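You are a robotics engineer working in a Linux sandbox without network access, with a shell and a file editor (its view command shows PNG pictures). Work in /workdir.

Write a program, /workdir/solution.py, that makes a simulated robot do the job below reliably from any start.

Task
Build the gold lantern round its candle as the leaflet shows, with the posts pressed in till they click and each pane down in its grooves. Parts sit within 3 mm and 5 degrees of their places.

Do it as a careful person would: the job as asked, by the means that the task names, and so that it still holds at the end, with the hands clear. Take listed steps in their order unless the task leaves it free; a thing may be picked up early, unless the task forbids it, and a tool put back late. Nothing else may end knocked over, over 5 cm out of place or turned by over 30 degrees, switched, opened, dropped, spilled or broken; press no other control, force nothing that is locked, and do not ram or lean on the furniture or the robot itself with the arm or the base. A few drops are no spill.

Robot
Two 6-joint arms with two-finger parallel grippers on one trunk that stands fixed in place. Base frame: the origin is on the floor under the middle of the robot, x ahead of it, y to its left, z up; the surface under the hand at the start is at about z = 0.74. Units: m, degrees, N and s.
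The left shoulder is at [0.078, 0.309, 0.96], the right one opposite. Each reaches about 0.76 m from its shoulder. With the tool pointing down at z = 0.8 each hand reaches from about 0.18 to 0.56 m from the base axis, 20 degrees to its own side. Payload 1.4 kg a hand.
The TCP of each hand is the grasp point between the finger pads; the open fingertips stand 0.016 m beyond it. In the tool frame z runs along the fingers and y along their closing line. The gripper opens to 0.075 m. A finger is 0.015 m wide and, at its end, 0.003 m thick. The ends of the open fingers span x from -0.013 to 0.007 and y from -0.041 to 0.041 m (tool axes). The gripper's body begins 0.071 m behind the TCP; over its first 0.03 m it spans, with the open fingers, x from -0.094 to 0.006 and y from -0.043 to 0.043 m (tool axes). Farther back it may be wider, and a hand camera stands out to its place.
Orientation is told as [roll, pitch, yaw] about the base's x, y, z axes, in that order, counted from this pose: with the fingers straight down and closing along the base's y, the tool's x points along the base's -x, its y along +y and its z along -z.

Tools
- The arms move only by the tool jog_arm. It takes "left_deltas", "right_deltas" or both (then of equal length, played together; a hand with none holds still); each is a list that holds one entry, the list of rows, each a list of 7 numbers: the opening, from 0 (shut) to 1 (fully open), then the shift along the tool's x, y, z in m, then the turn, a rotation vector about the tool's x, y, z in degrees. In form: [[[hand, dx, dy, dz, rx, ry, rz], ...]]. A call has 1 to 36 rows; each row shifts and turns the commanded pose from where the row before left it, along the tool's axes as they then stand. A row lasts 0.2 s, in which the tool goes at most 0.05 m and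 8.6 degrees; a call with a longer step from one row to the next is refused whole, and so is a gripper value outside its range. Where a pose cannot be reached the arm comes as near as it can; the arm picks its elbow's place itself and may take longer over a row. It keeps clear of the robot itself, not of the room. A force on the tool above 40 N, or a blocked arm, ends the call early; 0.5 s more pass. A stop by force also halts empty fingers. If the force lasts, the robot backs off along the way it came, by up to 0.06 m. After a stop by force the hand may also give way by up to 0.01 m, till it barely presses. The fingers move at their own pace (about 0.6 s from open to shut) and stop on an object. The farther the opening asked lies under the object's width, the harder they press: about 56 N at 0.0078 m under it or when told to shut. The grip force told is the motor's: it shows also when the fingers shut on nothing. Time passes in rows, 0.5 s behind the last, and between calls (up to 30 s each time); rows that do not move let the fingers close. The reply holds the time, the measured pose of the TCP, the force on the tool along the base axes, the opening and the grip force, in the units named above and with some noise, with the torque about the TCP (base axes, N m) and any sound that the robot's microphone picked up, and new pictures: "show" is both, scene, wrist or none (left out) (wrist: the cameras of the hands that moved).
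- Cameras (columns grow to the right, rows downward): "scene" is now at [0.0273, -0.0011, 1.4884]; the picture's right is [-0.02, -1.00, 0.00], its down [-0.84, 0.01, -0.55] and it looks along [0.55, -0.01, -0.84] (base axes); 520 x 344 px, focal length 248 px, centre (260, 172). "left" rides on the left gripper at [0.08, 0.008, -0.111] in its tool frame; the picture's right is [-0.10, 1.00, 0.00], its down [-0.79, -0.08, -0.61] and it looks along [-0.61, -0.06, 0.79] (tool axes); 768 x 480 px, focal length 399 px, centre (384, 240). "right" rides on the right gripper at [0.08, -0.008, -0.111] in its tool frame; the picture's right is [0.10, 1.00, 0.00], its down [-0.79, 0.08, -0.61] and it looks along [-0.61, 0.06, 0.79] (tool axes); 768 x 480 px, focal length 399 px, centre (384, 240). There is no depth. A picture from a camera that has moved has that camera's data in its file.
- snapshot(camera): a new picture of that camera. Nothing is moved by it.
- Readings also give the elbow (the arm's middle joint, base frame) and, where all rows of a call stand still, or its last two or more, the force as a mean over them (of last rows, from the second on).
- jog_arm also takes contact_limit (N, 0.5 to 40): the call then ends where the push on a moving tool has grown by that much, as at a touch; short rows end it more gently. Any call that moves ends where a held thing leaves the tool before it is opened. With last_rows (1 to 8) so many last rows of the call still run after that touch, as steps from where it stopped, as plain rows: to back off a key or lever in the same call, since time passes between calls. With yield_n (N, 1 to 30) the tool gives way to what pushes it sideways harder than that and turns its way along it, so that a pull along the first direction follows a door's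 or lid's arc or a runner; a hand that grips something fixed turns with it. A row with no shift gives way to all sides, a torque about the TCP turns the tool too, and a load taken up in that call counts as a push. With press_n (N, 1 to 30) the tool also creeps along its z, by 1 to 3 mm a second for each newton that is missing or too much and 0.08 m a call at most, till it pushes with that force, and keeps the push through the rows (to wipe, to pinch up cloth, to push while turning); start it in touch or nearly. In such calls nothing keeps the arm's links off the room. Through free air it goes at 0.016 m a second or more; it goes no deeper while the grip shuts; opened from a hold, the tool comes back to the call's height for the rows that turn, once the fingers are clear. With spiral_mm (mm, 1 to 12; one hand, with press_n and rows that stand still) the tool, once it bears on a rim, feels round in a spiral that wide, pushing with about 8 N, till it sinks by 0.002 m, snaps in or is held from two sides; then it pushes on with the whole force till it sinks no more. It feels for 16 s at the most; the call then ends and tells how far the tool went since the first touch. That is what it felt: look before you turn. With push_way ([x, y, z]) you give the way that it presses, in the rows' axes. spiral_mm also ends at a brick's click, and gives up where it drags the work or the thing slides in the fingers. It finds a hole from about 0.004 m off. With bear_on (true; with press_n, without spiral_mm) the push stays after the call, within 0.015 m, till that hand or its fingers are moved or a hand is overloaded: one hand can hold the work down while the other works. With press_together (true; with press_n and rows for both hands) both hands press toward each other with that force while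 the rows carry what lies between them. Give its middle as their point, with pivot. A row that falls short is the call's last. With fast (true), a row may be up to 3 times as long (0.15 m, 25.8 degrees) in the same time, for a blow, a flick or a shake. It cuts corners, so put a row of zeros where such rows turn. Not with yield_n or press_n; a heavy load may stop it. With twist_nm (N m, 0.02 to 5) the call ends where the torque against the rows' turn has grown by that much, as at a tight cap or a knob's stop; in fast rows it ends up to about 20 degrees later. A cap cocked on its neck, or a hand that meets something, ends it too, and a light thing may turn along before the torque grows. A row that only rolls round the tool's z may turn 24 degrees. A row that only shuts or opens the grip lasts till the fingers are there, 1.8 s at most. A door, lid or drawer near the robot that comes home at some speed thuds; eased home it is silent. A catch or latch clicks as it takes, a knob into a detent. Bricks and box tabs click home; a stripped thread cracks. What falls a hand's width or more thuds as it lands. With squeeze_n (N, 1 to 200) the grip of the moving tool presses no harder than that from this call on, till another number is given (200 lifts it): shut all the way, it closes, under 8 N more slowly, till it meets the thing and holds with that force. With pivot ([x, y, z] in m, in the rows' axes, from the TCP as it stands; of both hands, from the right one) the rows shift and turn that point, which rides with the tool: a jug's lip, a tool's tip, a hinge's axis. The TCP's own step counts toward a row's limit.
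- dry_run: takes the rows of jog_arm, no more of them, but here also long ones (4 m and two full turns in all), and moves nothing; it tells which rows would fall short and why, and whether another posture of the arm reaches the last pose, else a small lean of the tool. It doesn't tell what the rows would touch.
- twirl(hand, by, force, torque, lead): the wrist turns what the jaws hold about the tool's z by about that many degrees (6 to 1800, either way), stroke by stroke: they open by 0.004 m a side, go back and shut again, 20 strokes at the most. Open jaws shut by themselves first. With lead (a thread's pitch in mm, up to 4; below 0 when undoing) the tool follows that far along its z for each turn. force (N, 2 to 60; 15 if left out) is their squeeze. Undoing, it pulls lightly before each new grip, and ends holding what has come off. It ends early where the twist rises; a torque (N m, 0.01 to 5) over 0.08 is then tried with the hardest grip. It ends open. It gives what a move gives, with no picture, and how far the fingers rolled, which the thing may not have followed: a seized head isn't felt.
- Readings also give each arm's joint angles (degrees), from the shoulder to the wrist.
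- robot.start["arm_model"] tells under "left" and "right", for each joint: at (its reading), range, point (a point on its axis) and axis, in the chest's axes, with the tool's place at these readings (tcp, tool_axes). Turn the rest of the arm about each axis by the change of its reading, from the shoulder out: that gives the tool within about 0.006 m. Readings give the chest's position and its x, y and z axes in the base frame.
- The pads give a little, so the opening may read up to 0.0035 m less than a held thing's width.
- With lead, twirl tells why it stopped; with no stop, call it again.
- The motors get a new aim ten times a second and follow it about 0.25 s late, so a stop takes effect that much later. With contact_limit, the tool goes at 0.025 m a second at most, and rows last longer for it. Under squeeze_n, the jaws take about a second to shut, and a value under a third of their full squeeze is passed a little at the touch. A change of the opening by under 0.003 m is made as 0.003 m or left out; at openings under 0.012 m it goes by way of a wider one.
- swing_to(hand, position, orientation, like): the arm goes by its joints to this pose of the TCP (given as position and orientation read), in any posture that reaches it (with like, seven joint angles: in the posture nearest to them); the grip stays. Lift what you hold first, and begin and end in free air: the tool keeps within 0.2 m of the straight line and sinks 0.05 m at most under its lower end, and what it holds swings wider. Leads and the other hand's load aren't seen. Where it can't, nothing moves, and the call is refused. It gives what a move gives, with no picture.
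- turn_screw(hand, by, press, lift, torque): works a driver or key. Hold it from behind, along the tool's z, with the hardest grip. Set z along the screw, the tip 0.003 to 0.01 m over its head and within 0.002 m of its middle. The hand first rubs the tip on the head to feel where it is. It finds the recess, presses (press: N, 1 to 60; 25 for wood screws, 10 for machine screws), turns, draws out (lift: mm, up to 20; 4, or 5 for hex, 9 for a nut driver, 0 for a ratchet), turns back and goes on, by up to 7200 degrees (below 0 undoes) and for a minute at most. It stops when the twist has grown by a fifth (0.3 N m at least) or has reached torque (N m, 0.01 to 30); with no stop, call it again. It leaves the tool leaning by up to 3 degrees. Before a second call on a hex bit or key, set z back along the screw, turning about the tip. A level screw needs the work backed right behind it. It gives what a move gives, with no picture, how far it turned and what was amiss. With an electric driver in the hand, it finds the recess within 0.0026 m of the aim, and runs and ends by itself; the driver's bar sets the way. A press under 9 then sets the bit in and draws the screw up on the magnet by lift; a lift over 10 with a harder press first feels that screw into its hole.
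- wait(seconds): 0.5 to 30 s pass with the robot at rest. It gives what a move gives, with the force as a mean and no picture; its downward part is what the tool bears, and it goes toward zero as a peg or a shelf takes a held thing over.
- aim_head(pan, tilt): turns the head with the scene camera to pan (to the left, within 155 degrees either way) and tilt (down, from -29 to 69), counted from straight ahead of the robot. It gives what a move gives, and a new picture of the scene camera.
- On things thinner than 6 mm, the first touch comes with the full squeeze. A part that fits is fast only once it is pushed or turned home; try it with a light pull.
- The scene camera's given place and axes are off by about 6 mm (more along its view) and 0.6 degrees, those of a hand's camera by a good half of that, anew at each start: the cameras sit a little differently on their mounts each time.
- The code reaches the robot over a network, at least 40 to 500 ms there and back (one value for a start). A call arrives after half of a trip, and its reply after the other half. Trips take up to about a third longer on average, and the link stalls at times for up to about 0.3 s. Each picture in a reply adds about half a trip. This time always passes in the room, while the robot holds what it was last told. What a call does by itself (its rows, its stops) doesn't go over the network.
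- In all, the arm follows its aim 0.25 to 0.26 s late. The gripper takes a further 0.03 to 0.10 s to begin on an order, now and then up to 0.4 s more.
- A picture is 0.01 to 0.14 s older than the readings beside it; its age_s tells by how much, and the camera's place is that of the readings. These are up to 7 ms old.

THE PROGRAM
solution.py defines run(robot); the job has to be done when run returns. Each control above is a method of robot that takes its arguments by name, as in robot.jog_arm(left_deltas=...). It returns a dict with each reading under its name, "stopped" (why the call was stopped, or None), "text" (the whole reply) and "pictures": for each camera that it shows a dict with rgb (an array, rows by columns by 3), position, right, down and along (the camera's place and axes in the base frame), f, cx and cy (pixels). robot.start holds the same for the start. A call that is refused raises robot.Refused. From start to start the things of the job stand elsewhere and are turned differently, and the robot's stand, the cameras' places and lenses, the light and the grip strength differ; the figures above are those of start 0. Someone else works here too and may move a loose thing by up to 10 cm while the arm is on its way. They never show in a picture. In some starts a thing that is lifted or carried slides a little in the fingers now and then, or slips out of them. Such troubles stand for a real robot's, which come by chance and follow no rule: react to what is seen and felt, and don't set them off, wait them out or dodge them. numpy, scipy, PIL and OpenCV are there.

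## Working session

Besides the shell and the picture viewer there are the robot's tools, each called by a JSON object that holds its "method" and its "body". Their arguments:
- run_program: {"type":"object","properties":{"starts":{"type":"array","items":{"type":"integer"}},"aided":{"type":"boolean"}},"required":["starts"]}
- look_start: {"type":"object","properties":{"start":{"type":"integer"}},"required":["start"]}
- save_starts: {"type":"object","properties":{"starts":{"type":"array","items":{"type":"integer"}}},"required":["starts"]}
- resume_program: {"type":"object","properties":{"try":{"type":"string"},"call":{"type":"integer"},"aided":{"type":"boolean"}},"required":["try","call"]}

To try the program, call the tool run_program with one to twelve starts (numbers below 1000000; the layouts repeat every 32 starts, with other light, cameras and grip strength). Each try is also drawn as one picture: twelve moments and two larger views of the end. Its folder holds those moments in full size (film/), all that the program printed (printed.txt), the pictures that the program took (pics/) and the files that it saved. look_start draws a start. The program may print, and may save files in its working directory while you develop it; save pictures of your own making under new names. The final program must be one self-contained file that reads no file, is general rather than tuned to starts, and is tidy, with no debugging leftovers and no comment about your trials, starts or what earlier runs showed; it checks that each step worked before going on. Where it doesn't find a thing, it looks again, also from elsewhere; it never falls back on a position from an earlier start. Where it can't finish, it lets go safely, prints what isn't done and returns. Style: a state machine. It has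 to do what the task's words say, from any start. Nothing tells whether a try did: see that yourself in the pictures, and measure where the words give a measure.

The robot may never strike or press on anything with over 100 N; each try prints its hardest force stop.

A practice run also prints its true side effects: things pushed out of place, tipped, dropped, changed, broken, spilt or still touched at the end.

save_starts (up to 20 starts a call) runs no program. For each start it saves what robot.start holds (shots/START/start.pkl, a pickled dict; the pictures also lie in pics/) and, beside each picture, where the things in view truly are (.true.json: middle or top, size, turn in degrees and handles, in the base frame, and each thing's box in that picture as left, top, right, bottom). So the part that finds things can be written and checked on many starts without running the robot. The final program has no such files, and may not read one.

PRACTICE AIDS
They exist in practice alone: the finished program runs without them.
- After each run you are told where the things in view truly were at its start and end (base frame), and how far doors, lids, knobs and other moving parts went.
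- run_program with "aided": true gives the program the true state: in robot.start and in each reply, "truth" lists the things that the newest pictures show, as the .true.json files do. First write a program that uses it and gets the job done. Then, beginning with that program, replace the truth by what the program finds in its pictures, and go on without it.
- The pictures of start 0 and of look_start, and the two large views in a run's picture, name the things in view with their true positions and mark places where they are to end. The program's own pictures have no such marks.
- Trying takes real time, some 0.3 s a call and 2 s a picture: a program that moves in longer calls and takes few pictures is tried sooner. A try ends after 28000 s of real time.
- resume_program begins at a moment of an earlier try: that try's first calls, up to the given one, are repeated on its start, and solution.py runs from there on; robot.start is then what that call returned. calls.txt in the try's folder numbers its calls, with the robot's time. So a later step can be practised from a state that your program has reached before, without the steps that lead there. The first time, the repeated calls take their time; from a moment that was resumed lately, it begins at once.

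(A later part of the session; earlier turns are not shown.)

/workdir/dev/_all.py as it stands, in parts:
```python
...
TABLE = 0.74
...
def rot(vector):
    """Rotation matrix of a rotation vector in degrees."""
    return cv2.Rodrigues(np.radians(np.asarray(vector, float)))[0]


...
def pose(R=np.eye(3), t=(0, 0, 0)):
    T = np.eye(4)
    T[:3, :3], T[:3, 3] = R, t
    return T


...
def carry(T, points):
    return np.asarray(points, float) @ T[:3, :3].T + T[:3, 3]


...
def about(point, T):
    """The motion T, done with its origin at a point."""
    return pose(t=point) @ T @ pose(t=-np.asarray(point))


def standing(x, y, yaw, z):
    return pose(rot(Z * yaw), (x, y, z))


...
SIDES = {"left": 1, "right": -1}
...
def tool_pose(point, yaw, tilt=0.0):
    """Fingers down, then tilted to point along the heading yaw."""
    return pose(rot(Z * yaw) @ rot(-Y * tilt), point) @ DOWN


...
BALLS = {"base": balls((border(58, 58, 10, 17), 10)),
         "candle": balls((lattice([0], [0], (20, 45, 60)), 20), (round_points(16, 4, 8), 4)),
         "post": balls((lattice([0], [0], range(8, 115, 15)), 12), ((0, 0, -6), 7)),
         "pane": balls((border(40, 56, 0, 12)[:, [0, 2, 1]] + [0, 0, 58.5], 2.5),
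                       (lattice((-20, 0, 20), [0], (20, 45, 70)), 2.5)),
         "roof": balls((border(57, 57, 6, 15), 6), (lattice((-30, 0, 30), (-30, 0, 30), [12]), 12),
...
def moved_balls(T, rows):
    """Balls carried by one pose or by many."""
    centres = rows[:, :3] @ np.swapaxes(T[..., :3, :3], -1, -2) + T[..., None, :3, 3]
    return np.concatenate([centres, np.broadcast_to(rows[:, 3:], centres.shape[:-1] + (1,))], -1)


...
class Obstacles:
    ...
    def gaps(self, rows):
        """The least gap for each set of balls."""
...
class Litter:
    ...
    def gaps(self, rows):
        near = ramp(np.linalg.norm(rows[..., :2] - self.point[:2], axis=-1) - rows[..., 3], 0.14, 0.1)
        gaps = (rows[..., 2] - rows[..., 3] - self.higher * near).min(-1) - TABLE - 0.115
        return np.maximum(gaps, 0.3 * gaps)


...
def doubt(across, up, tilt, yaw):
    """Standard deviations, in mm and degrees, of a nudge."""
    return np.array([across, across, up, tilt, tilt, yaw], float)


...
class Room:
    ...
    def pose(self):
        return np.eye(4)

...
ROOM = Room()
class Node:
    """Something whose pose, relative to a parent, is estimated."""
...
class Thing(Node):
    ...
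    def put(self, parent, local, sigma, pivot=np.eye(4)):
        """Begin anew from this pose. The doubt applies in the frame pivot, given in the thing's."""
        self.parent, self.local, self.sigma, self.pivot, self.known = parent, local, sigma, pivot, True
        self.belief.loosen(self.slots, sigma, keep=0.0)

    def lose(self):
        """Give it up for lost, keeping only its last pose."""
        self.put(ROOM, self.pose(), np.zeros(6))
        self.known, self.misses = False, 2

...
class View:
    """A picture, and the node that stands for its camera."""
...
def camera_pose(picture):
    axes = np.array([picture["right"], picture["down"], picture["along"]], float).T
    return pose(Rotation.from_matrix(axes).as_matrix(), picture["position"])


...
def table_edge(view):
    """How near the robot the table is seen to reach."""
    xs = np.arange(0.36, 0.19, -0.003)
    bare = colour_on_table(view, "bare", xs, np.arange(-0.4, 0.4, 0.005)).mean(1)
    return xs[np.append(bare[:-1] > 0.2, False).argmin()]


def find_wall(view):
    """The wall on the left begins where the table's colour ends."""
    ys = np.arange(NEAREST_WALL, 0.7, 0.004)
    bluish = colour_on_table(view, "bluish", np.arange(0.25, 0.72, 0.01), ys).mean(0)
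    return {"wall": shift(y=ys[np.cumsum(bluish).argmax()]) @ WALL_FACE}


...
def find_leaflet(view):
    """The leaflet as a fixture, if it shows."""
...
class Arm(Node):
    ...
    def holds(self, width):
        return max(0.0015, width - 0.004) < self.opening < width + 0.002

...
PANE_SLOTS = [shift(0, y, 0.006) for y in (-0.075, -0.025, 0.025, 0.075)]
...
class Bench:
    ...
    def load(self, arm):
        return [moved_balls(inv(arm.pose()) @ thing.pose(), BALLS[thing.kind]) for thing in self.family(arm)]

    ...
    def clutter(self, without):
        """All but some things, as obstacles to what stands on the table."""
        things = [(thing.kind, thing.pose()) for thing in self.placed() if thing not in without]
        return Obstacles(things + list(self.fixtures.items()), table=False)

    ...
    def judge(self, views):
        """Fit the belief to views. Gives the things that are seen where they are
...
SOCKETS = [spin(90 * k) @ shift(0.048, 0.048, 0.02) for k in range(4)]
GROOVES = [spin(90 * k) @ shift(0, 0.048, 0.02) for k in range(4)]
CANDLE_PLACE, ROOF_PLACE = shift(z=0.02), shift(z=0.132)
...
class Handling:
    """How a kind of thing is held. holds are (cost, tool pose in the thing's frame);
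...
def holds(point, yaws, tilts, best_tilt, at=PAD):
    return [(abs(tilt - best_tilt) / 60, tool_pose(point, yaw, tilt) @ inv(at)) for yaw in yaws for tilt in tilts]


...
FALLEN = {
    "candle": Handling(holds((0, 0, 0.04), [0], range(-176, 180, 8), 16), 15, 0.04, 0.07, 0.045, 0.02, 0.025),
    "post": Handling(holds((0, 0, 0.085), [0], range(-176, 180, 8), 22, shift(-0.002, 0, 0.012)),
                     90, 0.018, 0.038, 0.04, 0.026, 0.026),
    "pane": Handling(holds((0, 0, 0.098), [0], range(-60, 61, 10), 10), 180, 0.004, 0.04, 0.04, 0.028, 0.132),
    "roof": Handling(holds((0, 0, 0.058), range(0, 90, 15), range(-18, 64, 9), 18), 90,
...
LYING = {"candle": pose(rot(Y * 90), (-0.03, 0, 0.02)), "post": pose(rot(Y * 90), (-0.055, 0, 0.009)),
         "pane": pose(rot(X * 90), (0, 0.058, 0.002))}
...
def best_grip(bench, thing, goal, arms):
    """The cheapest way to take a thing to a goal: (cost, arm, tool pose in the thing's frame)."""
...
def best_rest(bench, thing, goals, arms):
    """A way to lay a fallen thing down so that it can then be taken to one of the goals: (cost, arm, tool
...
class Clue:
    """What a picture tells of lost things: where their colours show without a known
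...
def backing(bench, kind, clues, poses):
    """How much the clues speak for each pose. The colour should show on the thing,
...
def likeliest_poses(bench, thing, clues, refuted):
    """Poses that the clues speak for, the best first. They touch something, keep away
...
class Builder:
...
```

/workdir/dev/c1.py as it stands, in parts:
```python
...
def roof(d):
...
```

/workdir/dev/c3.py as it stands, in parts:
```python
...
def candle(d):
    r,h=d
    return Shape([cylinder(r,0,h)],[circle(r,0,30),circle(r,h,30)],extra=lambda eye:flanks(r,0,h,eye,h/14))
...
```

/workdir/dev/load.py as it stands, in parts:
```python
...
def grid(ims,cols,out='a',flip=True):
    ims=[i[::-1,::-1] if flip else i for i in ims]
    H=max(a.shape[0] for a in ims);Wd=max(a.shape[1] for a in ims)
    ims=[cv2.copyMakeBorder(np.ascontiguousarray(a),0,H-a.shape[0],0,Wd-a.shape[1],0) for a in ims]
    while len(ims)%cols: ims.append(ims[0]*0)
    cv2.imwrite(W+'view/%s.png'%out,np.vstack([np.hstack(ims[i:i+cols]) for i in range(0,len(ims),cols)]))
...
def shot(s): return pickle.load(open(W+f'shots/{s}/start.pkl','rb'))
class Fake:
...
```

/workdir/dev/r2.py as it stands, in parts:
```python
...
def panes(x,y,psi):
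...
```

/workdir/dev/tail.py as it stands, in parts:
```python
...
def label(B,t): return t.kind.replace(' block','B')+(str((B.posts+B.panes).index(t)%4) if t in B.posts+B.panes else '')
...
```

View /workdir/view/a.png

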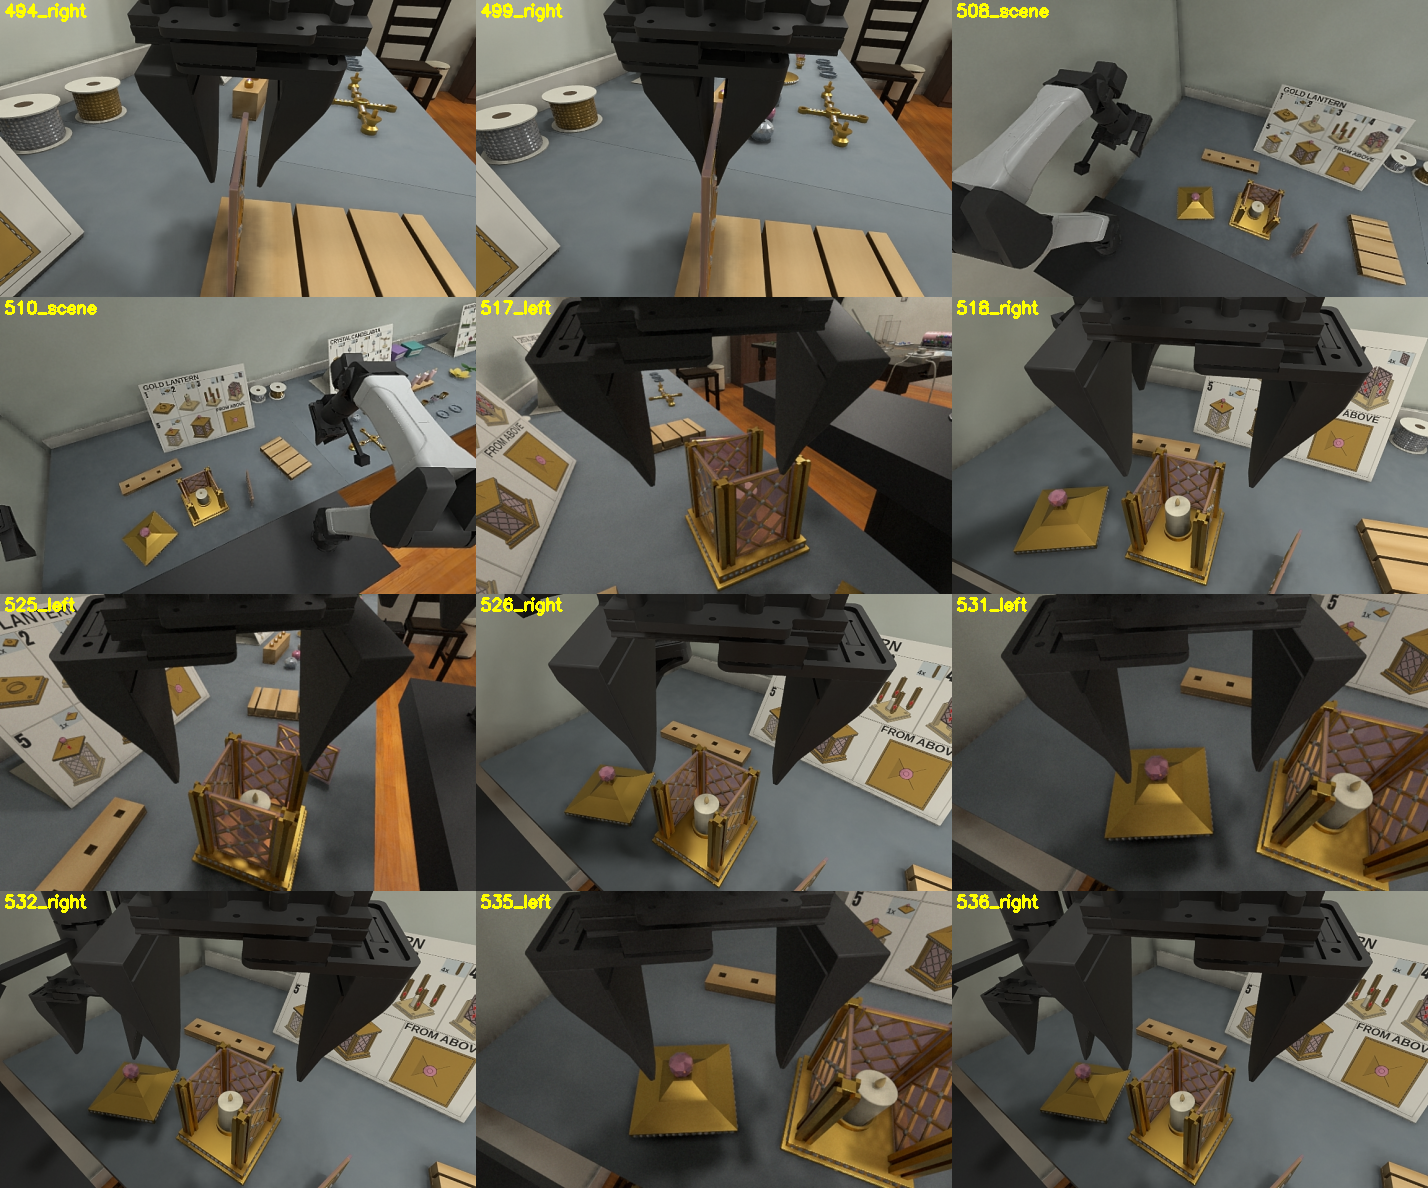

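```bash
cd /workdir && cat src/40_arm.py; cat dev/load.py; sed -n 94,120p src/10_geometry.py; grep -n "def tool_pose" -A8 src/*.py; cat dev/e1.py | head -20
```

```text
# --------------------------------------------------------------------------
# An arm: where it truly is, and how to move it
# --------------------------------------------------------------------------
FULL_OPENING = 0.075
SAG = np.array([0, 0.07, 0.03, 0.6, 0.6, 0])
STIFFNESS = np.radians([80, 80, 80, 10, 10, 10])
PLAY = doubt(0.9, 0.9, 0.3, 0.3)


class Trouble(Exception):
    """A step did not work out."""


class NoWay(Trouble):
    """An arm has no route to where it should go, and has not moved."""


def distance(A, B):
    """How far apart poses are, a turn counting as it would at 0.2 m."""
    cosine = ((A[..., :3, :3] * B[..., :3, :3]).sum((-1, -2)) - 1) / 2
    return np.linalg.norm(A[..., :3, 3] - B[..., :3, 3], axis=-1) + 0.2 * np.arccos(np.clip(cosine, -1, 1))


def miss(A, B):
    """How far a part is from a pose. Sideways counts most."""
    x, y, z, *turn = offset(inv(B) @ A)
    return norm([x, y, z / 2, *np.multiply(turn, 0.6)]) / 1000


class Arm(Node):
    """The estimated values are the joints' offsets and sag, the shift and lean
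    of the arm's foot, and some play at the tool that changes as the arm moves."""

    def __init__(self, robot, belief, side):
        super().__init__(belief, np.r_[1.2, 1.2, 1.2, 2.5, 2.5, 2.5, 0, 0.07, 0.1, 0.4, 0.6, 0, 8, 8, 8, 1, 1, 0, PLAY])
        self.robot, self.side = robot, side
        self.halted, self.adrift, self.clicks, self.weight = None, False, 0, 0.0
        self.handling, self.source, self.lifted, self.unreached = None, None, None, []
        self.play = slice(self.slots.stop - 6, self.slots.stop)
        self.hear(robot.start)
        self.aim, self.lead, self.asked_opening = self.read, np.eye(4), min(self.opening, FULL_OPENING)
        twist = self.slope()
        belief.expect_small((twist[:3] + np.cross(twist[3:].T, self.point()).T) * 1000, 6.0)
        picture = robot.start["pictures"][side]
        self.told_mount = inv(self.read) @ camera_pose(picture)
        self.camera = Node(belief, np.zeros(6), self.true_mount(picture))
        self.camera.parent = self

    def true_mount(self, picture):
        """The camera's place on the hand, from where it sees the fingers."""
        belief = Belief()
        nominal = pose(self.told_mount[:3, :3], (0.0805, 0.008 * SIDES[self.side], -0.1105))
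        camera = Node(belief, doubt(4, 4, 0.3, 0.3), nominal)
        fingers = Thing(belief, "fingers", gripper_shape(self.side, self.opening)[1])
        fit = fit_edges(belief, [View(picture, camera)], [fingers], list)
        return camera.pose() if fit.share() > 0.6 else nominal

    def hear(self, reply):
        R = Rotation.from_euler("xyz", reply[self.side + "_orientation"], degrees=True).as_matrix()
        self.read = pose(R, reply[self.side + "_position"]) @ DOWN
        self.opening, self.posture = reply[self.side + "_opening"], reply[self.side + "_joint angles"]

    def view(self):
        picture = self.robot.snapshot(camera=self.side)["pictures"][self.side]
        self.read = camera_pose(picture) @ inv(self.told_mount)
        self.belief.loosen(self.play, PLAY * 0.2)
        return View(picture, self.camera)

    def joints(self):
        return joint_angles(self.side, self.read)[0]

    def frames(self, q, x=None):
        """The true frames for joint readings."""
        x = self.belief.x[self.slots] if x is None else x
        bent = q + x[:6] + (SAG + x[6:12]) * weight_torques(self.side, q)
        frames = about(arm_foot(self.side), nudge(x[12:18])) @ arm_frames(self.side, bent)
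        frames[:, 6] = frames[:, 6] @ nudge(x[18:])
        return frames

    def balls(self):
        return shunned(arm_balls(self.frames(self.joints()), self.opening))

    def relative(self, x):
        key = self.read.tobytes() + x.tobytes()
        if getattr(self, "key", None) != key:
            self.key, self.tool = key, self.frames(self.joints(), x)[0, 6]
        return self.tool

    def joints_for(self, goals):
        """The joint readings at which the tool is truly at these poses."""
        q = joint_angles(self.side, goals)
        for _ in range(3):
            q = joint_angles(self.side, arm_frames(self.side, q)[:, 6] @ np.linalg.inv(self.frames(q)[:, 6]) @ goals)
        return q

    def rows(self, chain):
        return [[self.asked_opening / FULL_OPENING] + (offset(inv(a) @ b) / np.repeat([1000, 1], 3)).tolist()
                for a, b in zip(chain, chain[1:])]

    def allowed(self, aims):
        """Whether the robot would follow these commands."""
        rows = self.rows([self.aim] + list(aims)[::-(len(aims) // 36 + 1)][::-1])
        return "fall short" not in self.robot.dry_run(**{self.side + "_deltas": [rows]})["text"]

    def send(self, aims, step=0.045):
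        """Command these poses in turn, in rows no longer than step."""
        before, chain = self.joints(), [self.aim]
        for aim in aims:
            start = chain[-1]
            count = int(max(distance(start, aim) / step, norm(offset(inv(start) @ aim)[3:]) / 8.3)) + 1
            chain += [blend(start, aim, (k + 1) / count) for k in range(count)]
        rows = self.rows(chain)
        for first in range(0, len(rows), 36):
            reply = self.robot.jog_arm(**{self.side + "_deltas": [rows[first:first + 36]]})
            self.hear(reply)
            self.clicks += "snap" in reply["text"]
            self.aim = chain[min(first + 36, len(rows))]
            self.halted = reply["stopped"] or ("out of reach" if "out of reach" in reply["text"] else None)
            if self.halted:
                self.aim, self.lead, self.adrift = self.read, np.eye(4), True
                break
        keep = 0.95 * np.exp(-norm(self.joints() - before) / 40)
        self.belief.loosen(self.play, PLAY * np.sqrt(1 - keep ** 2), keep)

    def bent(self, q, thrust):
        """The posture to command so that the soft joints, at the readings q, bear the load and exert a thrust."""
        frames = arm_frames(self.side, q)
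        return q + joint_torques(self.side, frames, frames[:, 6, :3, 3], Z * self.weight + thrust) / STIFFNESS

    def aims_for(self, q, thrust=0.0):
        return arm_frames(self.side, self.bent(q, thrust))[:, 6]

    def move(self, goals, step=0.012, thrust=0.0):
        """Go straight to a true pose, or through several. The command leads by what friction has lately asked for."""
        q = self.joints_for(goals)
        if joint_room(q).min() > -5:
            self.send(self.lead @ self.aims_for(q, thrust), step)
        if joint_room(q).min() <= -5 or self.halted == "out of reach":
            self.unreached.append(np.reshape(goals, (-1, 4, 4))[-1])
            raise Trouble(f"the {self.side} arm cannot reach there")
        if self.halted:
            raise Trouble(f"the {self.side} arm was halted: {self.halted}")

    def steer(self, goal, step=0.008, thrust=0.0):
        """Move, and learn from the miss for the next move."""
        self.move(goal, step, thrust)
        self.lead = blend(np.eye(4), goal @ inv(self.pose()), 0.5) @ self.lead

    def settle(self, goal, tolerance, part=np.eye(4)):
        """Steer till a part, given in the tool's frame, is close enough to where it should be."""
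        for _ in range(8):
            if miss(self.pose() @ part, goal @ part) < tolerance:
                break
            self.steer(goal)

    def relax(self):
        """Stop pushing."""
        self.lead, aims = np.eye(4), self.aims_for(self.joints())
        if distance(self.aim, aims[0]) > 0.003:
            self.send(aims, 0.02)

    def anchor(self):
        """After a halt the commanded pose is only roughly known. Command the present one outright."""
        aim = self.aims_for(self.joints())[0]
        orientation = Rotation.from_matrix((aim @ DOWN)[:3, :3]).as_euler("xyz", degrees=True)
        with contextlib.suppress(self.robot.Refused):
            self.hear(self.robot.swing_to(hand=self.side, position=aim[:3, 3].tolist(),
                                          orientation=orientation.tolist(), like=self.posture))
            self.aim, self.adrift = aim, False

    def holds(self, width):
        return max(0.0015, width - 0.004) < self.opening < width + 0.002

    def grip(self, opening):
        self.asked_opening = min(opening, FULL_OPENING)
        self.send([self.aim] * 2)


import glob,pickle,sys,os,time
W='/workdir/'
def source(upto=99): return ''.join(open(f).read() for f in sorted(glob.glob(W+'src/*.py')) if int(os.path.basename(f)[:2])<=upto)
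open(W+'dev/_all.py','w').write(source())
from _all import *
np.set_printoptions(precision=2,suppress=True,linewidth=170)
def grid(ims,cols,out='a',flip=True):
    ims=[i[::-1,::-1] if flip else i for i in ims]
    H=max(a.shape[0] for a in ims);Wd=max(a.shape[1] for a in ims)
    ims=[cv2.copyMakeBorder(np.ascontiguousarray(a),0,H-a.shape[0],0,Wd-a.shape[1],0) for a in ims]
    while len(ims)%cols: ims.append(ims[0]*0)
    cv2.imwrite(W+'view/%s.png'%out,np.vstack([np.hstack(ims[i:i+cols]) for i in range(0,len(ims),cols)]))
def rpy2R(o): return Rotation.from_euler('xyz',o,degrees=True).as_matrix()@np.diag([-1.,1,-1])
import json
NAMES={'lantern base':'base','lantern roof':'roof','lantern candle':'candle','lantern post':'post','trellis pane':'pane','post block':'post block','slotted block':'pane block'}
def truth_things(items):
    out=[]
    for t in items:
        if t['name'] in NAMES:
            k=NAMES[t['name']];z=t['foot_top_z'][0]+(.013 if k=='post' else 0)
            T=standing(*t['centre'][:2],t['yaw'],z)
            if not any(k==a and norm(T[:3,3]-b[:3,3])<.005 for a,b in out): out.append((k,T))
    return out
_LAY={}
def layout(start):
    s=start%32
    if s not in _LAY:
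        items=sum([json.load(open(f))['things'] for f in glob.glob(W+f'shots/{s}/pics/*.true.json')],[])
        _LAY[s]=truth_things(items)
    return _LAY[s]

def shot(s): return pickle.load(open(W+f'shots/{s}/start.pkl','rb'))
class Fake:
    def __init__(s,d): s.start=d
    def snapshot(s,camera): return s.start
def true_bench(s):
    B=Bench(Fake(shot(s)));L=layout(s);tr=dict(L)
    for k,blk,z in(('post','post block',0),('pane','pane block',0)):
        P=[T for kk,T in L if kk==k]
        if blk not in tr: tr[blk]=standing(*np.mean([T[:2,3] for T in P],0),yaw_of(P[0]),.74)
    for th in B.things[:5]: th.put(ROOM,tr[th.kind],np.zeros(6))
    B.edge=table_edge(View(shot(s)['pictures']['scene'],Node(Belief(),np.zeros(6),camera_pose(shot(s)['pictures']['scene']))))
    return B

src/12_kinematics.py:17:def tool_pose(point, yaw, tilt=0.0):
src/12_kinematics.py-18-    """Fingers down, then tilted to point along the heading yaw."""
src/12_kinematics.py-19-    return pose(rot(Z * yaw) @ rot(-Y * tilt), point) @ DOWN
src/12_kinematics.py-20-
src/12_kinematics.py-21-
src/12_kinematics.py-22-def turns(axis, degrees):
src/12_kinematics.py-23-    T = np.tile(np.eye(4), (len(degrees), 1, 1))
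src/12_kinematics.py-24-    a, b = (axis + 1) % 3, (axis + 2) % 3
src/12_kinematics.py-25-    T[:, a, a] = T[:, b, b] = np.cos(np.radians(degrees))
from ed import *
between('48','    def follow_slide','    def look(self, *arms)','''    def follow_slide(self, thing, views):
        """If a held thing shows poorly, try whether it has slid or swivelled far
        in the fingers. A slide downward is likelier than the rest."""
        def trial(length, angle):
            self.belief.x[thing.slots] += [*down * length, 0, angle, 0]
            thing.loosen(SLIDING * 4 * bool(length or angle))
            fit = fit_edges(self.belief, views, [thing], lambda: screens)
            change, count = (self.belief.x - saved[0])[thing.slots], fit.count(thing)
            self.belief.restore(saved)
            odd = (0.005 * abs(change[4]) + 0.01 * max(0, -change[:3] @ down)) / len(views) ** 2
            return (fit.share() * count + 8) / (count + 20) - odd, change

        saved, down = self.belief.save(), -(thing.pose() @ thing.pivot)[2, :3] * SLIDING[:3]
        screens = self.screens() + [(other.shape, other.pose(), 0.0) for other in self.placed() if other is not thing]
        unmoved = trial(0, 0)[0]
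        if unmoved < 0.72:
            results = [trial(length, angle) for length in range(-8, 25, 8) for angle in range(-24, 25, 12)]
            merit, change = max(results, key=lambda result: result[0])
            if merit > max(unmoved + 0.08, 0.55):
```

{"method": "save_starts", "body": {"starts": [116]}}

```text
shots/116: start.pkl, pics/000_scene.true.json, pics/000_right.true.json, pics/000_left.true.json
```

```bash
cd /workdir && cat > dev/x_116.py <<'EOF'
def made_116(b):
    B=b.bench
    B.base.put(ROOM,standing(.356,-.047,-88,TABLE),doubt(1,0,0,1))
    B.roof.put(ROOM,standing(.314,.154,-155,TABLE),doubt(1,0,0,1))
    B.post_block.put(ROOM,standing(.545,.101,-84,TABLE),doubt(1,0,0,1))
    B.pane_block.put(ROOM,standing(.401,-.415,-80,TABLE),doubt(1,0,0,1))
    B.candle.put(B.base,CANDLE_PLACE,doubt(.7,.5,.5,.7))
    for p,s in zip(B.posts,SOCKETS): p.put(B.base,s,doubt(.3,.3,.3,.3))
    G=sorted(GROOVES,key=lambda g:-(B.base.pose()@g)[0,3])
    for p,s in zip(B.panes[:3],G): p.put(B.base,s,doubt(.3,.3,.3,.3))
    B.panes[3].put(ROOM,standing(.33,-.2,0,.9),np.zeros(6));B.panes[3].lose()
    b.done=[B.candle,*B.posts,*B.panes[:3]];b.sited=True
    return B.base.pose()@G[3]
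EOF
cat > dev/w1.py <<'EOF'
from v import *
exec(open(W+'dev/x_116.py').read())
d=W+'runs/064_start116/pics/'
def pic(name):
    j=json.load(open(d+name+'.json'));return dict(j,rgb=cv2.imread(d+name+'.png')[...,::-1].copy())
def sv(B,name):
    p=pic(name);n=Node(B.belief,[3.5,3.5,7,.5,.5,.5],camera_pose(p));return View(p,n,2.0)
def setup():
    b=Builder(Fake(shot(116)));B=b.bench
    for a in B.arms: a.read=tool_pose((.27,.4*SIDES[a.side],1.03),0,20)
    v=sv(B,[os.path.basename(f)[:-4] for f in sorted(glob.glob(d+'*scene.png'))][4]);B.edge=table_edge(v)
    B.fixtures.update(**find_leaflet(v),**find_wall(v))
    goal=made_116(b);return b,B,goal
if __name__=='__main__':
    b,B,goal=setup();th=B.panes[3];print(B.edge,B.fixtures.keys())
    V=[sv(B,n) for n in('508_scene','510_scene')]
    for v in V: print([[label(B,t) for t in l] for l in B.judge([v])])
    clues=[Clue(B,v) for v in V]
    for seed in range(3):
        B.random=np.random.default_rng(seed);T,fl=likeliest_poses(B,th,clues,[])
        for k in range(5): print(carry(T[k],Z*.0585)*1000,T[k][:3,2],T[k][:3,1],fl[k],'%.2f'%backing(B,'pane',clues,T[k][None])[0])
        print()
    for yaw in range(-125,-90,4):
        E=standing(.322,-.209,yaw+90,TABLE)@pose(rot(Y*90),(-.0585,0,.0424));print(yaw,'%.2f'%backing(B,'pane',clues,E[None])[0],end='; ')
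    ims=[]
    for c,n in zip(clues,('508_scene','510_scene')):
        ims+=[pic(n)['rgb'][...,::-1],cv2.cvtColor(cv2.resize(((c.maps['pane']+.6)/1.6*255).clip(0,255).astype(np.uint8),(520,344),interpolation=0),cv2.COLOR_GRAY2BGR)]
    grid(ims,2,flip=False)
EOF
cd dev && python w1.py
```

```text
0.19199999999999984 dict_keys(['platform', 'wall', 'leaflet'])
[['base', 'roof', 'postB', 'paneB', 'post0', 'post1', 'post2', 'post3', 'pane0'], []]
[['base', 'roof', 'postB', 'paneB', 'post0', 'post1', 'post3', 'pane0'], []]
[402.09 -39.89 818.59] [-0. -0.  1.] [-0.98  0.19 -0.  ] False 0.04
[398.1  -45.88 836.43] [-0.02 -0.    1.  ] [-0.99 -0.1  -0.02] False 0.05
[398.02 -66.02 815.23] [0.   0.01 1.  ] [ 0.83  0.56 -0.01] False 0.02
[398.21 -59.63 742.  ] [-0.14  0.99  0.  ] [ 0. -0.  1.] True 0.00
[322.39 129.59 742.  ] [0.93 0.36 0.  ] [-0. -0.  1.] True 0.00

[394.66 -39.75 832.98] [-0.  0.  1.] [-1.   -0.04 -0.  ] False 0.04
[ 347.5  -101.13  814.63] [-0.  0.  1.] [ 0.1 -1.   0. ] False -0.01
[422.69 -68.49 798.5 ] [0. 0. 1.] [-1.   -0.09  0.  ] True 0.00
[422.94 -67.17 798.5 ] [0. 0. 1.] [1.   0.03 0.  ] True 0.00
[421.23 -65.25 798.5 ] [0. 0. 1.] [-1.   -0.05  0.  ] True 0.00

[401.02 -45.7  819.7 ] [0.01 0.   1.  ] [ 1.    0.01 -0.01] False 0.05
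[420.47 -60.95 798.5 ] [0. 0. 1.] [1.   0.05 0.  ] True 0.00
[394.19 -48.54 836.95] [-0.37  0.09  0.93] [-0.86 -0.41 -0.3 ] False 0.06
[398.15 -53.97 834.46] [-0.47  0.15  0.87] [0.78 0.53 0.33] False 0.06
[403.54 -60.46 826.04] [-0.4   0.14  0.9 ] [0.75 0.61 0.24] False 0.05

-125 -0.56; -121 -0.56; -117 -0.53; -113 -0.55; -109 -0.57; -105 -0.61; -101 -0.58; -97 -0.59; -93 -0.61; 
```

View /workdir/view/a.png

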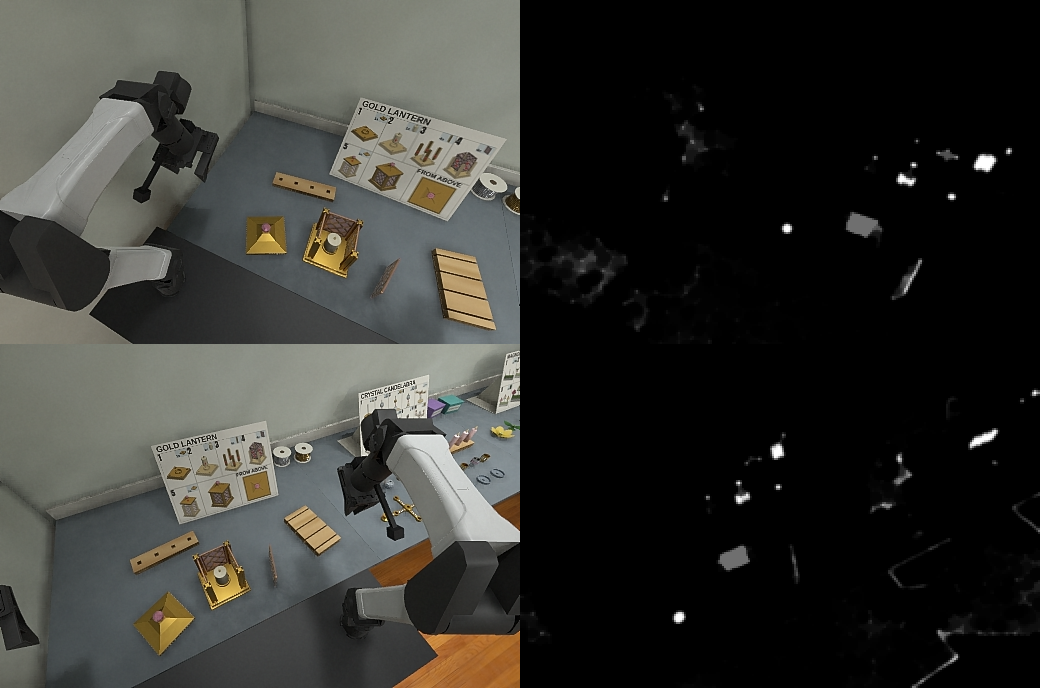

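```bash
cd /workdir && cat > dev/w2.py <<'EOF'
from w1 import *
b,B,goal=setup();th=B.panes[3];r=np.random.default_rng(0)
EDGE=pose(rot(Y*90),(-.0585,0,.0424));FLIP=about(Z*.0585,pose(rot(Y*180)))
slots=[B.pane_block.pose()@s for s in PANE_SLOTS]
n=0
while n<26:
    x,y,yaw=(.322,-.209,-17) if n==0 else r.uniform((.26,-.35,0),(.55,.1,360))
    T=standing(x,y,yaw,TABLE)@EDGE
    if B.clutter([th]).gaps(moved_balls(T,BALLS['pane']))<.003: continue
    n+=1;out=[]
    for V in (T,T@FLIP):
        th.put(ROOM,V,np.zeros(6))
        for G in ([goal],[B.base.pose()@g for g in GROOVES[1:2]],slots):
            c,arm,hold=min((best_grip(B,th,g,B.arms) for g in G),key=lambda o:o[0])
            out.append('%5.2f%s%+3.0f'%(c,arm.side[0],np.degrees(np.arctan2(hold[0,2],-hold[2,2]))) if c<np.inf else '    -    ')
        out.append('|')
    print('%.3f %.3f %4.0f'%(x,y,yaw),*out,flush=True)
EOF
cd dev && python w2.py
```

```text
0.322 -0.209  -17     -         -      2.06r+60 |     -         -         -     |
0.445 -0.229   15     -         -         -     |     -         -      1.00r-50 |
0.509 -0.335  263  2.26r+50     -      1.33r+60 |     -         -      1.63r-60 |
0.311 0.038  195     -         -         -     |     -         -         -     |
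0.347 -0.160   10     -         -         -     |     -         -         -     |
0.438 -0.177  359     -         -         -     |     -         -      0.84r-40 |
0.460 -0.175   49     -         -         -     |     -         -      0.83r-40 |
0.469 -0.114  112     -         -         -     |  2.27r-50     -      0.91r-60 |
0.401 0.050  336     -         -         -     |     -         -      1.17r-60 |
0.432 -0.198  141     -         -         -     |     -         -         -     |
0.518 -0.248  224     -         -      1.00r+50 |     -         -         -     |
0.329 0.044   21     -         -         -     |     -         -         -     |
0.357 -0.282  162     -         -         -     |     -         -         -     |
0.491 -0.246   19     -         -         -     |     -         -      0.83r-40 |
0.377 -0.261   33     -         -         -     |     -         -      1.17r-60 |
0.428 -0.216  242  2.00r+50     -      1.00r+50 |     -         -         -     |
0.388 0.080  180  3.43r+50     -      2.55r+50 |     -         -         -     |
0.535 -0.143  273  0.55r+40  0.55r+40  0.55r+40 |     -         -         -     |
0.530 -0.298  262  1.81r+50     -      0.84r+60 |     -         -      2.88r-60 |
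0.498 -0.134   84     -         -         -     |  0.50r-40  0.50r-40  0.50r-40 |
0.493 0.066   96  0.96l+40  0.96l+40     -     |  1.61r-40  1.61r-40  0.87r-40 |
0.416 -0.151  335     -         -         -     |     -         -         -     |
0.279 0.029   24  2.79l+50     -         -     |     -         -         -     |
0.360 -0.156  348     -         -         -     |     -         -         -     |
0.423 -0.234   87     -         -         -     |  1.55r-50     -      0.67r-50 |
0.518 -0.248   45     -         -         -     |     -         -      1.00r-50 |
```

```bash
cd /workdir && cat > dev/w3.py <<'EOF'
from w1 import *
import _all
b,B,goal=setup();th=B.panes[3];r=np.random.default_rng(0)
EDGE=pose(rot(Y*90),(-.0585,0,.0424));FLIP=about(Z*.0585,pose(rot(Y*180)))
slots=[B.pane_block.pose()@s for s in PANE_SLOTS]
side=[h for s in(1,-1) for z in (.03,.0585,.087) for h in holds((-.022*s,0,z),[0],[s*t for t in range(50,131,10)],90*s)]
_all.FALLEN['pane']=Handling(holds((0,0,.098),[0],range(-60,61,10),10)+[(c+.5,h) for c,h in side],180,.004,.03,.04,.028,.132)
_all.LYING['pane']=EDGE
n=0
while n<26:
    x,y,yaw=(.322,-.209,-17) if n==0 else r.uniform((.26,-.35,0),(.55,.1,360))
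    T=standing(x,y,yaw,TABLE)@EDGE
    if B.clutter([th]).gaps(moved_balls(T,BALLS['pane']))<.003: continue
    n+=1;out=[]
    for V in (T,T@FLIP):
        th.put(ROOM,V,np.zeros(6))
        for G in ([goal],slots):
            c,arm,hold=min((best_grip(B,th,g,B.arms) for g in G),key=lambda o:o[0])
            out.append('%5.2f%s%+4.0f'%(c,arm.side[0],np.degrees(np.arctan2(hold[0,2],-hold[2,2]))) if c<np.inf else '    -     ')
        out.append('|')
    t=time.process_time();o=best_rest(B,th,[goal],B.arms) if n<8 else [0]
    print('%.3f %.3f %4.0f'%(x,y,yaw),*out,'%.2f %.0fs'%(o[0],time.process_time()-t),flush=True)
EOF
cd dev && timeout 550 python w3.py
```

```text
0.322 -0.209  -17     -       1.25r +70 |     -       1.78r -80 | 2.01 6s
0.445 -0.229   15     -          -      |     -       0.86r -70 | 2.45 7s
0.509 -0.335  263  2.26r +50  0.86r +70 |     -       0.95r -70 | 3.04 8s
0.311 0.038  195     -          -      |     -          -      | 3.78 7s
0.347 -0.160   10     -          -      |     -       1.00r -60 | 3.68 6s
0.438 -0.177  359     -          -      |     -       0.84r -40 | 2.12 7s
0.460 -0.175   49     -          -      |     -       0.83r -40 | 2.29 4s
0.469 -0.114  112     -          -      |  2.27r -50  0.86r -70 | 0.00 0s
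0.401 0.050  336     -          -      |  2.75r -50  1.00r -60 | 0.00 0s
0.432 -0.198  141     -       2.27r +80 |     -       2.94r -70 | 0.00 0s
0.518 -0.248  224     -       0.86r +70 |     -          -      | 0.00 0s
0.329 0.044   21     -          -      |     -          -      | 0.00 0s
0.357 -0.282  162     -       0.86r +70 |     -       1.79r -70 | 0.00 0s
0.491 -0.246   19     -          -      |     -       0.83r -40 | 0.00 0s
0.377 -0.261   33     -       2.27r +70 |     -       0.86r -70 | 0.00 0s
0.428 -0.216  242  2.00r +50  0.86r +70 |     -          -      | 0.00 0s
0.388 0.080  180  3.43r +50  0.86r +70 |     -          -      | 0.00 0s
0.535 -0.143  273  0.78r +40  0.55r +40 |     -       3.51r -80 | 0.00 0s
0.530 -0.298  262  1.81r +50  0.84r +60 |     -       1.47r -70 | 0.00 0s
0.498 -0.134   84     -          -      |  0.73r -40  0.50r -40 | 0.00 0s
0.493 0.066   96  1.18l +40     -      |  1.84r -40  0.83r -40 | 0.00 0s
0.416 -0.151  335     -          -      |     -          -      | 0.00 0s
0.279 0.029   24  2.79l +50     -      |     -          -      | 0.00 0s
0.360 -0.156  348     -       2.11r +70 |     -       2.13r -70 | 0.00 0s
0.423 -0.234   87     -       2.30r +80 |  1.55r -50  0.67r -50 | 0.00 0s
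0.518 -0.248   45     -          -      |     -       0.86r -70 | 0.00 0s
```

```bash
cd /workdir/dev && grep -n "LYING\|UPSET_ROOF" ../src/*.py && (python hr.py 0 2 > /tmp/hr0_a.txt 2>&1 & python hr.py 1 2 > /tmp/hr0_b.txt 2>&1; wait) ; cat /tmp/hr0_a.txt /tmp/hr0_b.txt
```

```text
../src/52_plan.py:55:LYING = {"candle": pose(rot(Y * 90), (-0.03, 0, 0.02)), "post": pose(rot(Y * 90), (-0.055, 0, 0.009)),
../src/52_plan.py:57:UPSET_ROOF = [pose(rot(Y * 133.1), (0.01, 0, 0.0537)), pose(rot(Y * 143), (0.01, 0, 0.0615)) @ spin(45)]
../src/52_plan.py:238:    ends = np.array([PROPPED_ROOF, np.eye(4)] if thing.kind == "roof" else [LYING[thing.kind]] * 2)
../src/58_hunt.py:65:    rests = np.array([upright] + (UPSET_ROOF if thing is bench.roof else [LYING.get(thing.kind, upright)])) @ middle
026_7 312 post0 rank 1 d0 38 best 4
035_61 609 base rank 99 d0 109 best 21
036_61 24 roof rank 5 d0 206 best 7
038_20 12 skip AssertionError(('/workdir/runs/038_start
044_17 62 post1 rank 1 d0 53 best 3
049_1 121 pane2 rank 99 d0 438 best 320
057_85 22 postB rank 2 d0 26 best 2
042_1 828 pane2 rank 99 d0 133 best 125
40 first 0.825 among 0.925
026_3 197 post0 rank 99 d0 31 best 24
039_22 12 skip AssertionError(('/workdir/runs/039_start
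042_3 247 post2 rank 99 d0 228 best 43
044_17 16 post1 rank 2 d0 20 best 5
047_3 20 pane2 rank 1 d0 31 best 5
048_1 14 pane2 rank 99 d0 109 best 23
049_1 171 pane2 rank 99 d0 19 best 19
050_17 16 post1 rank 1 d0 47 best 2
053_70 22 postB rank 1 d0 33 best 2
042_1 820 pane2 rank 3 d0 151 best 9
39 first 0.7692307692307693 among 0.8974358974358975
```

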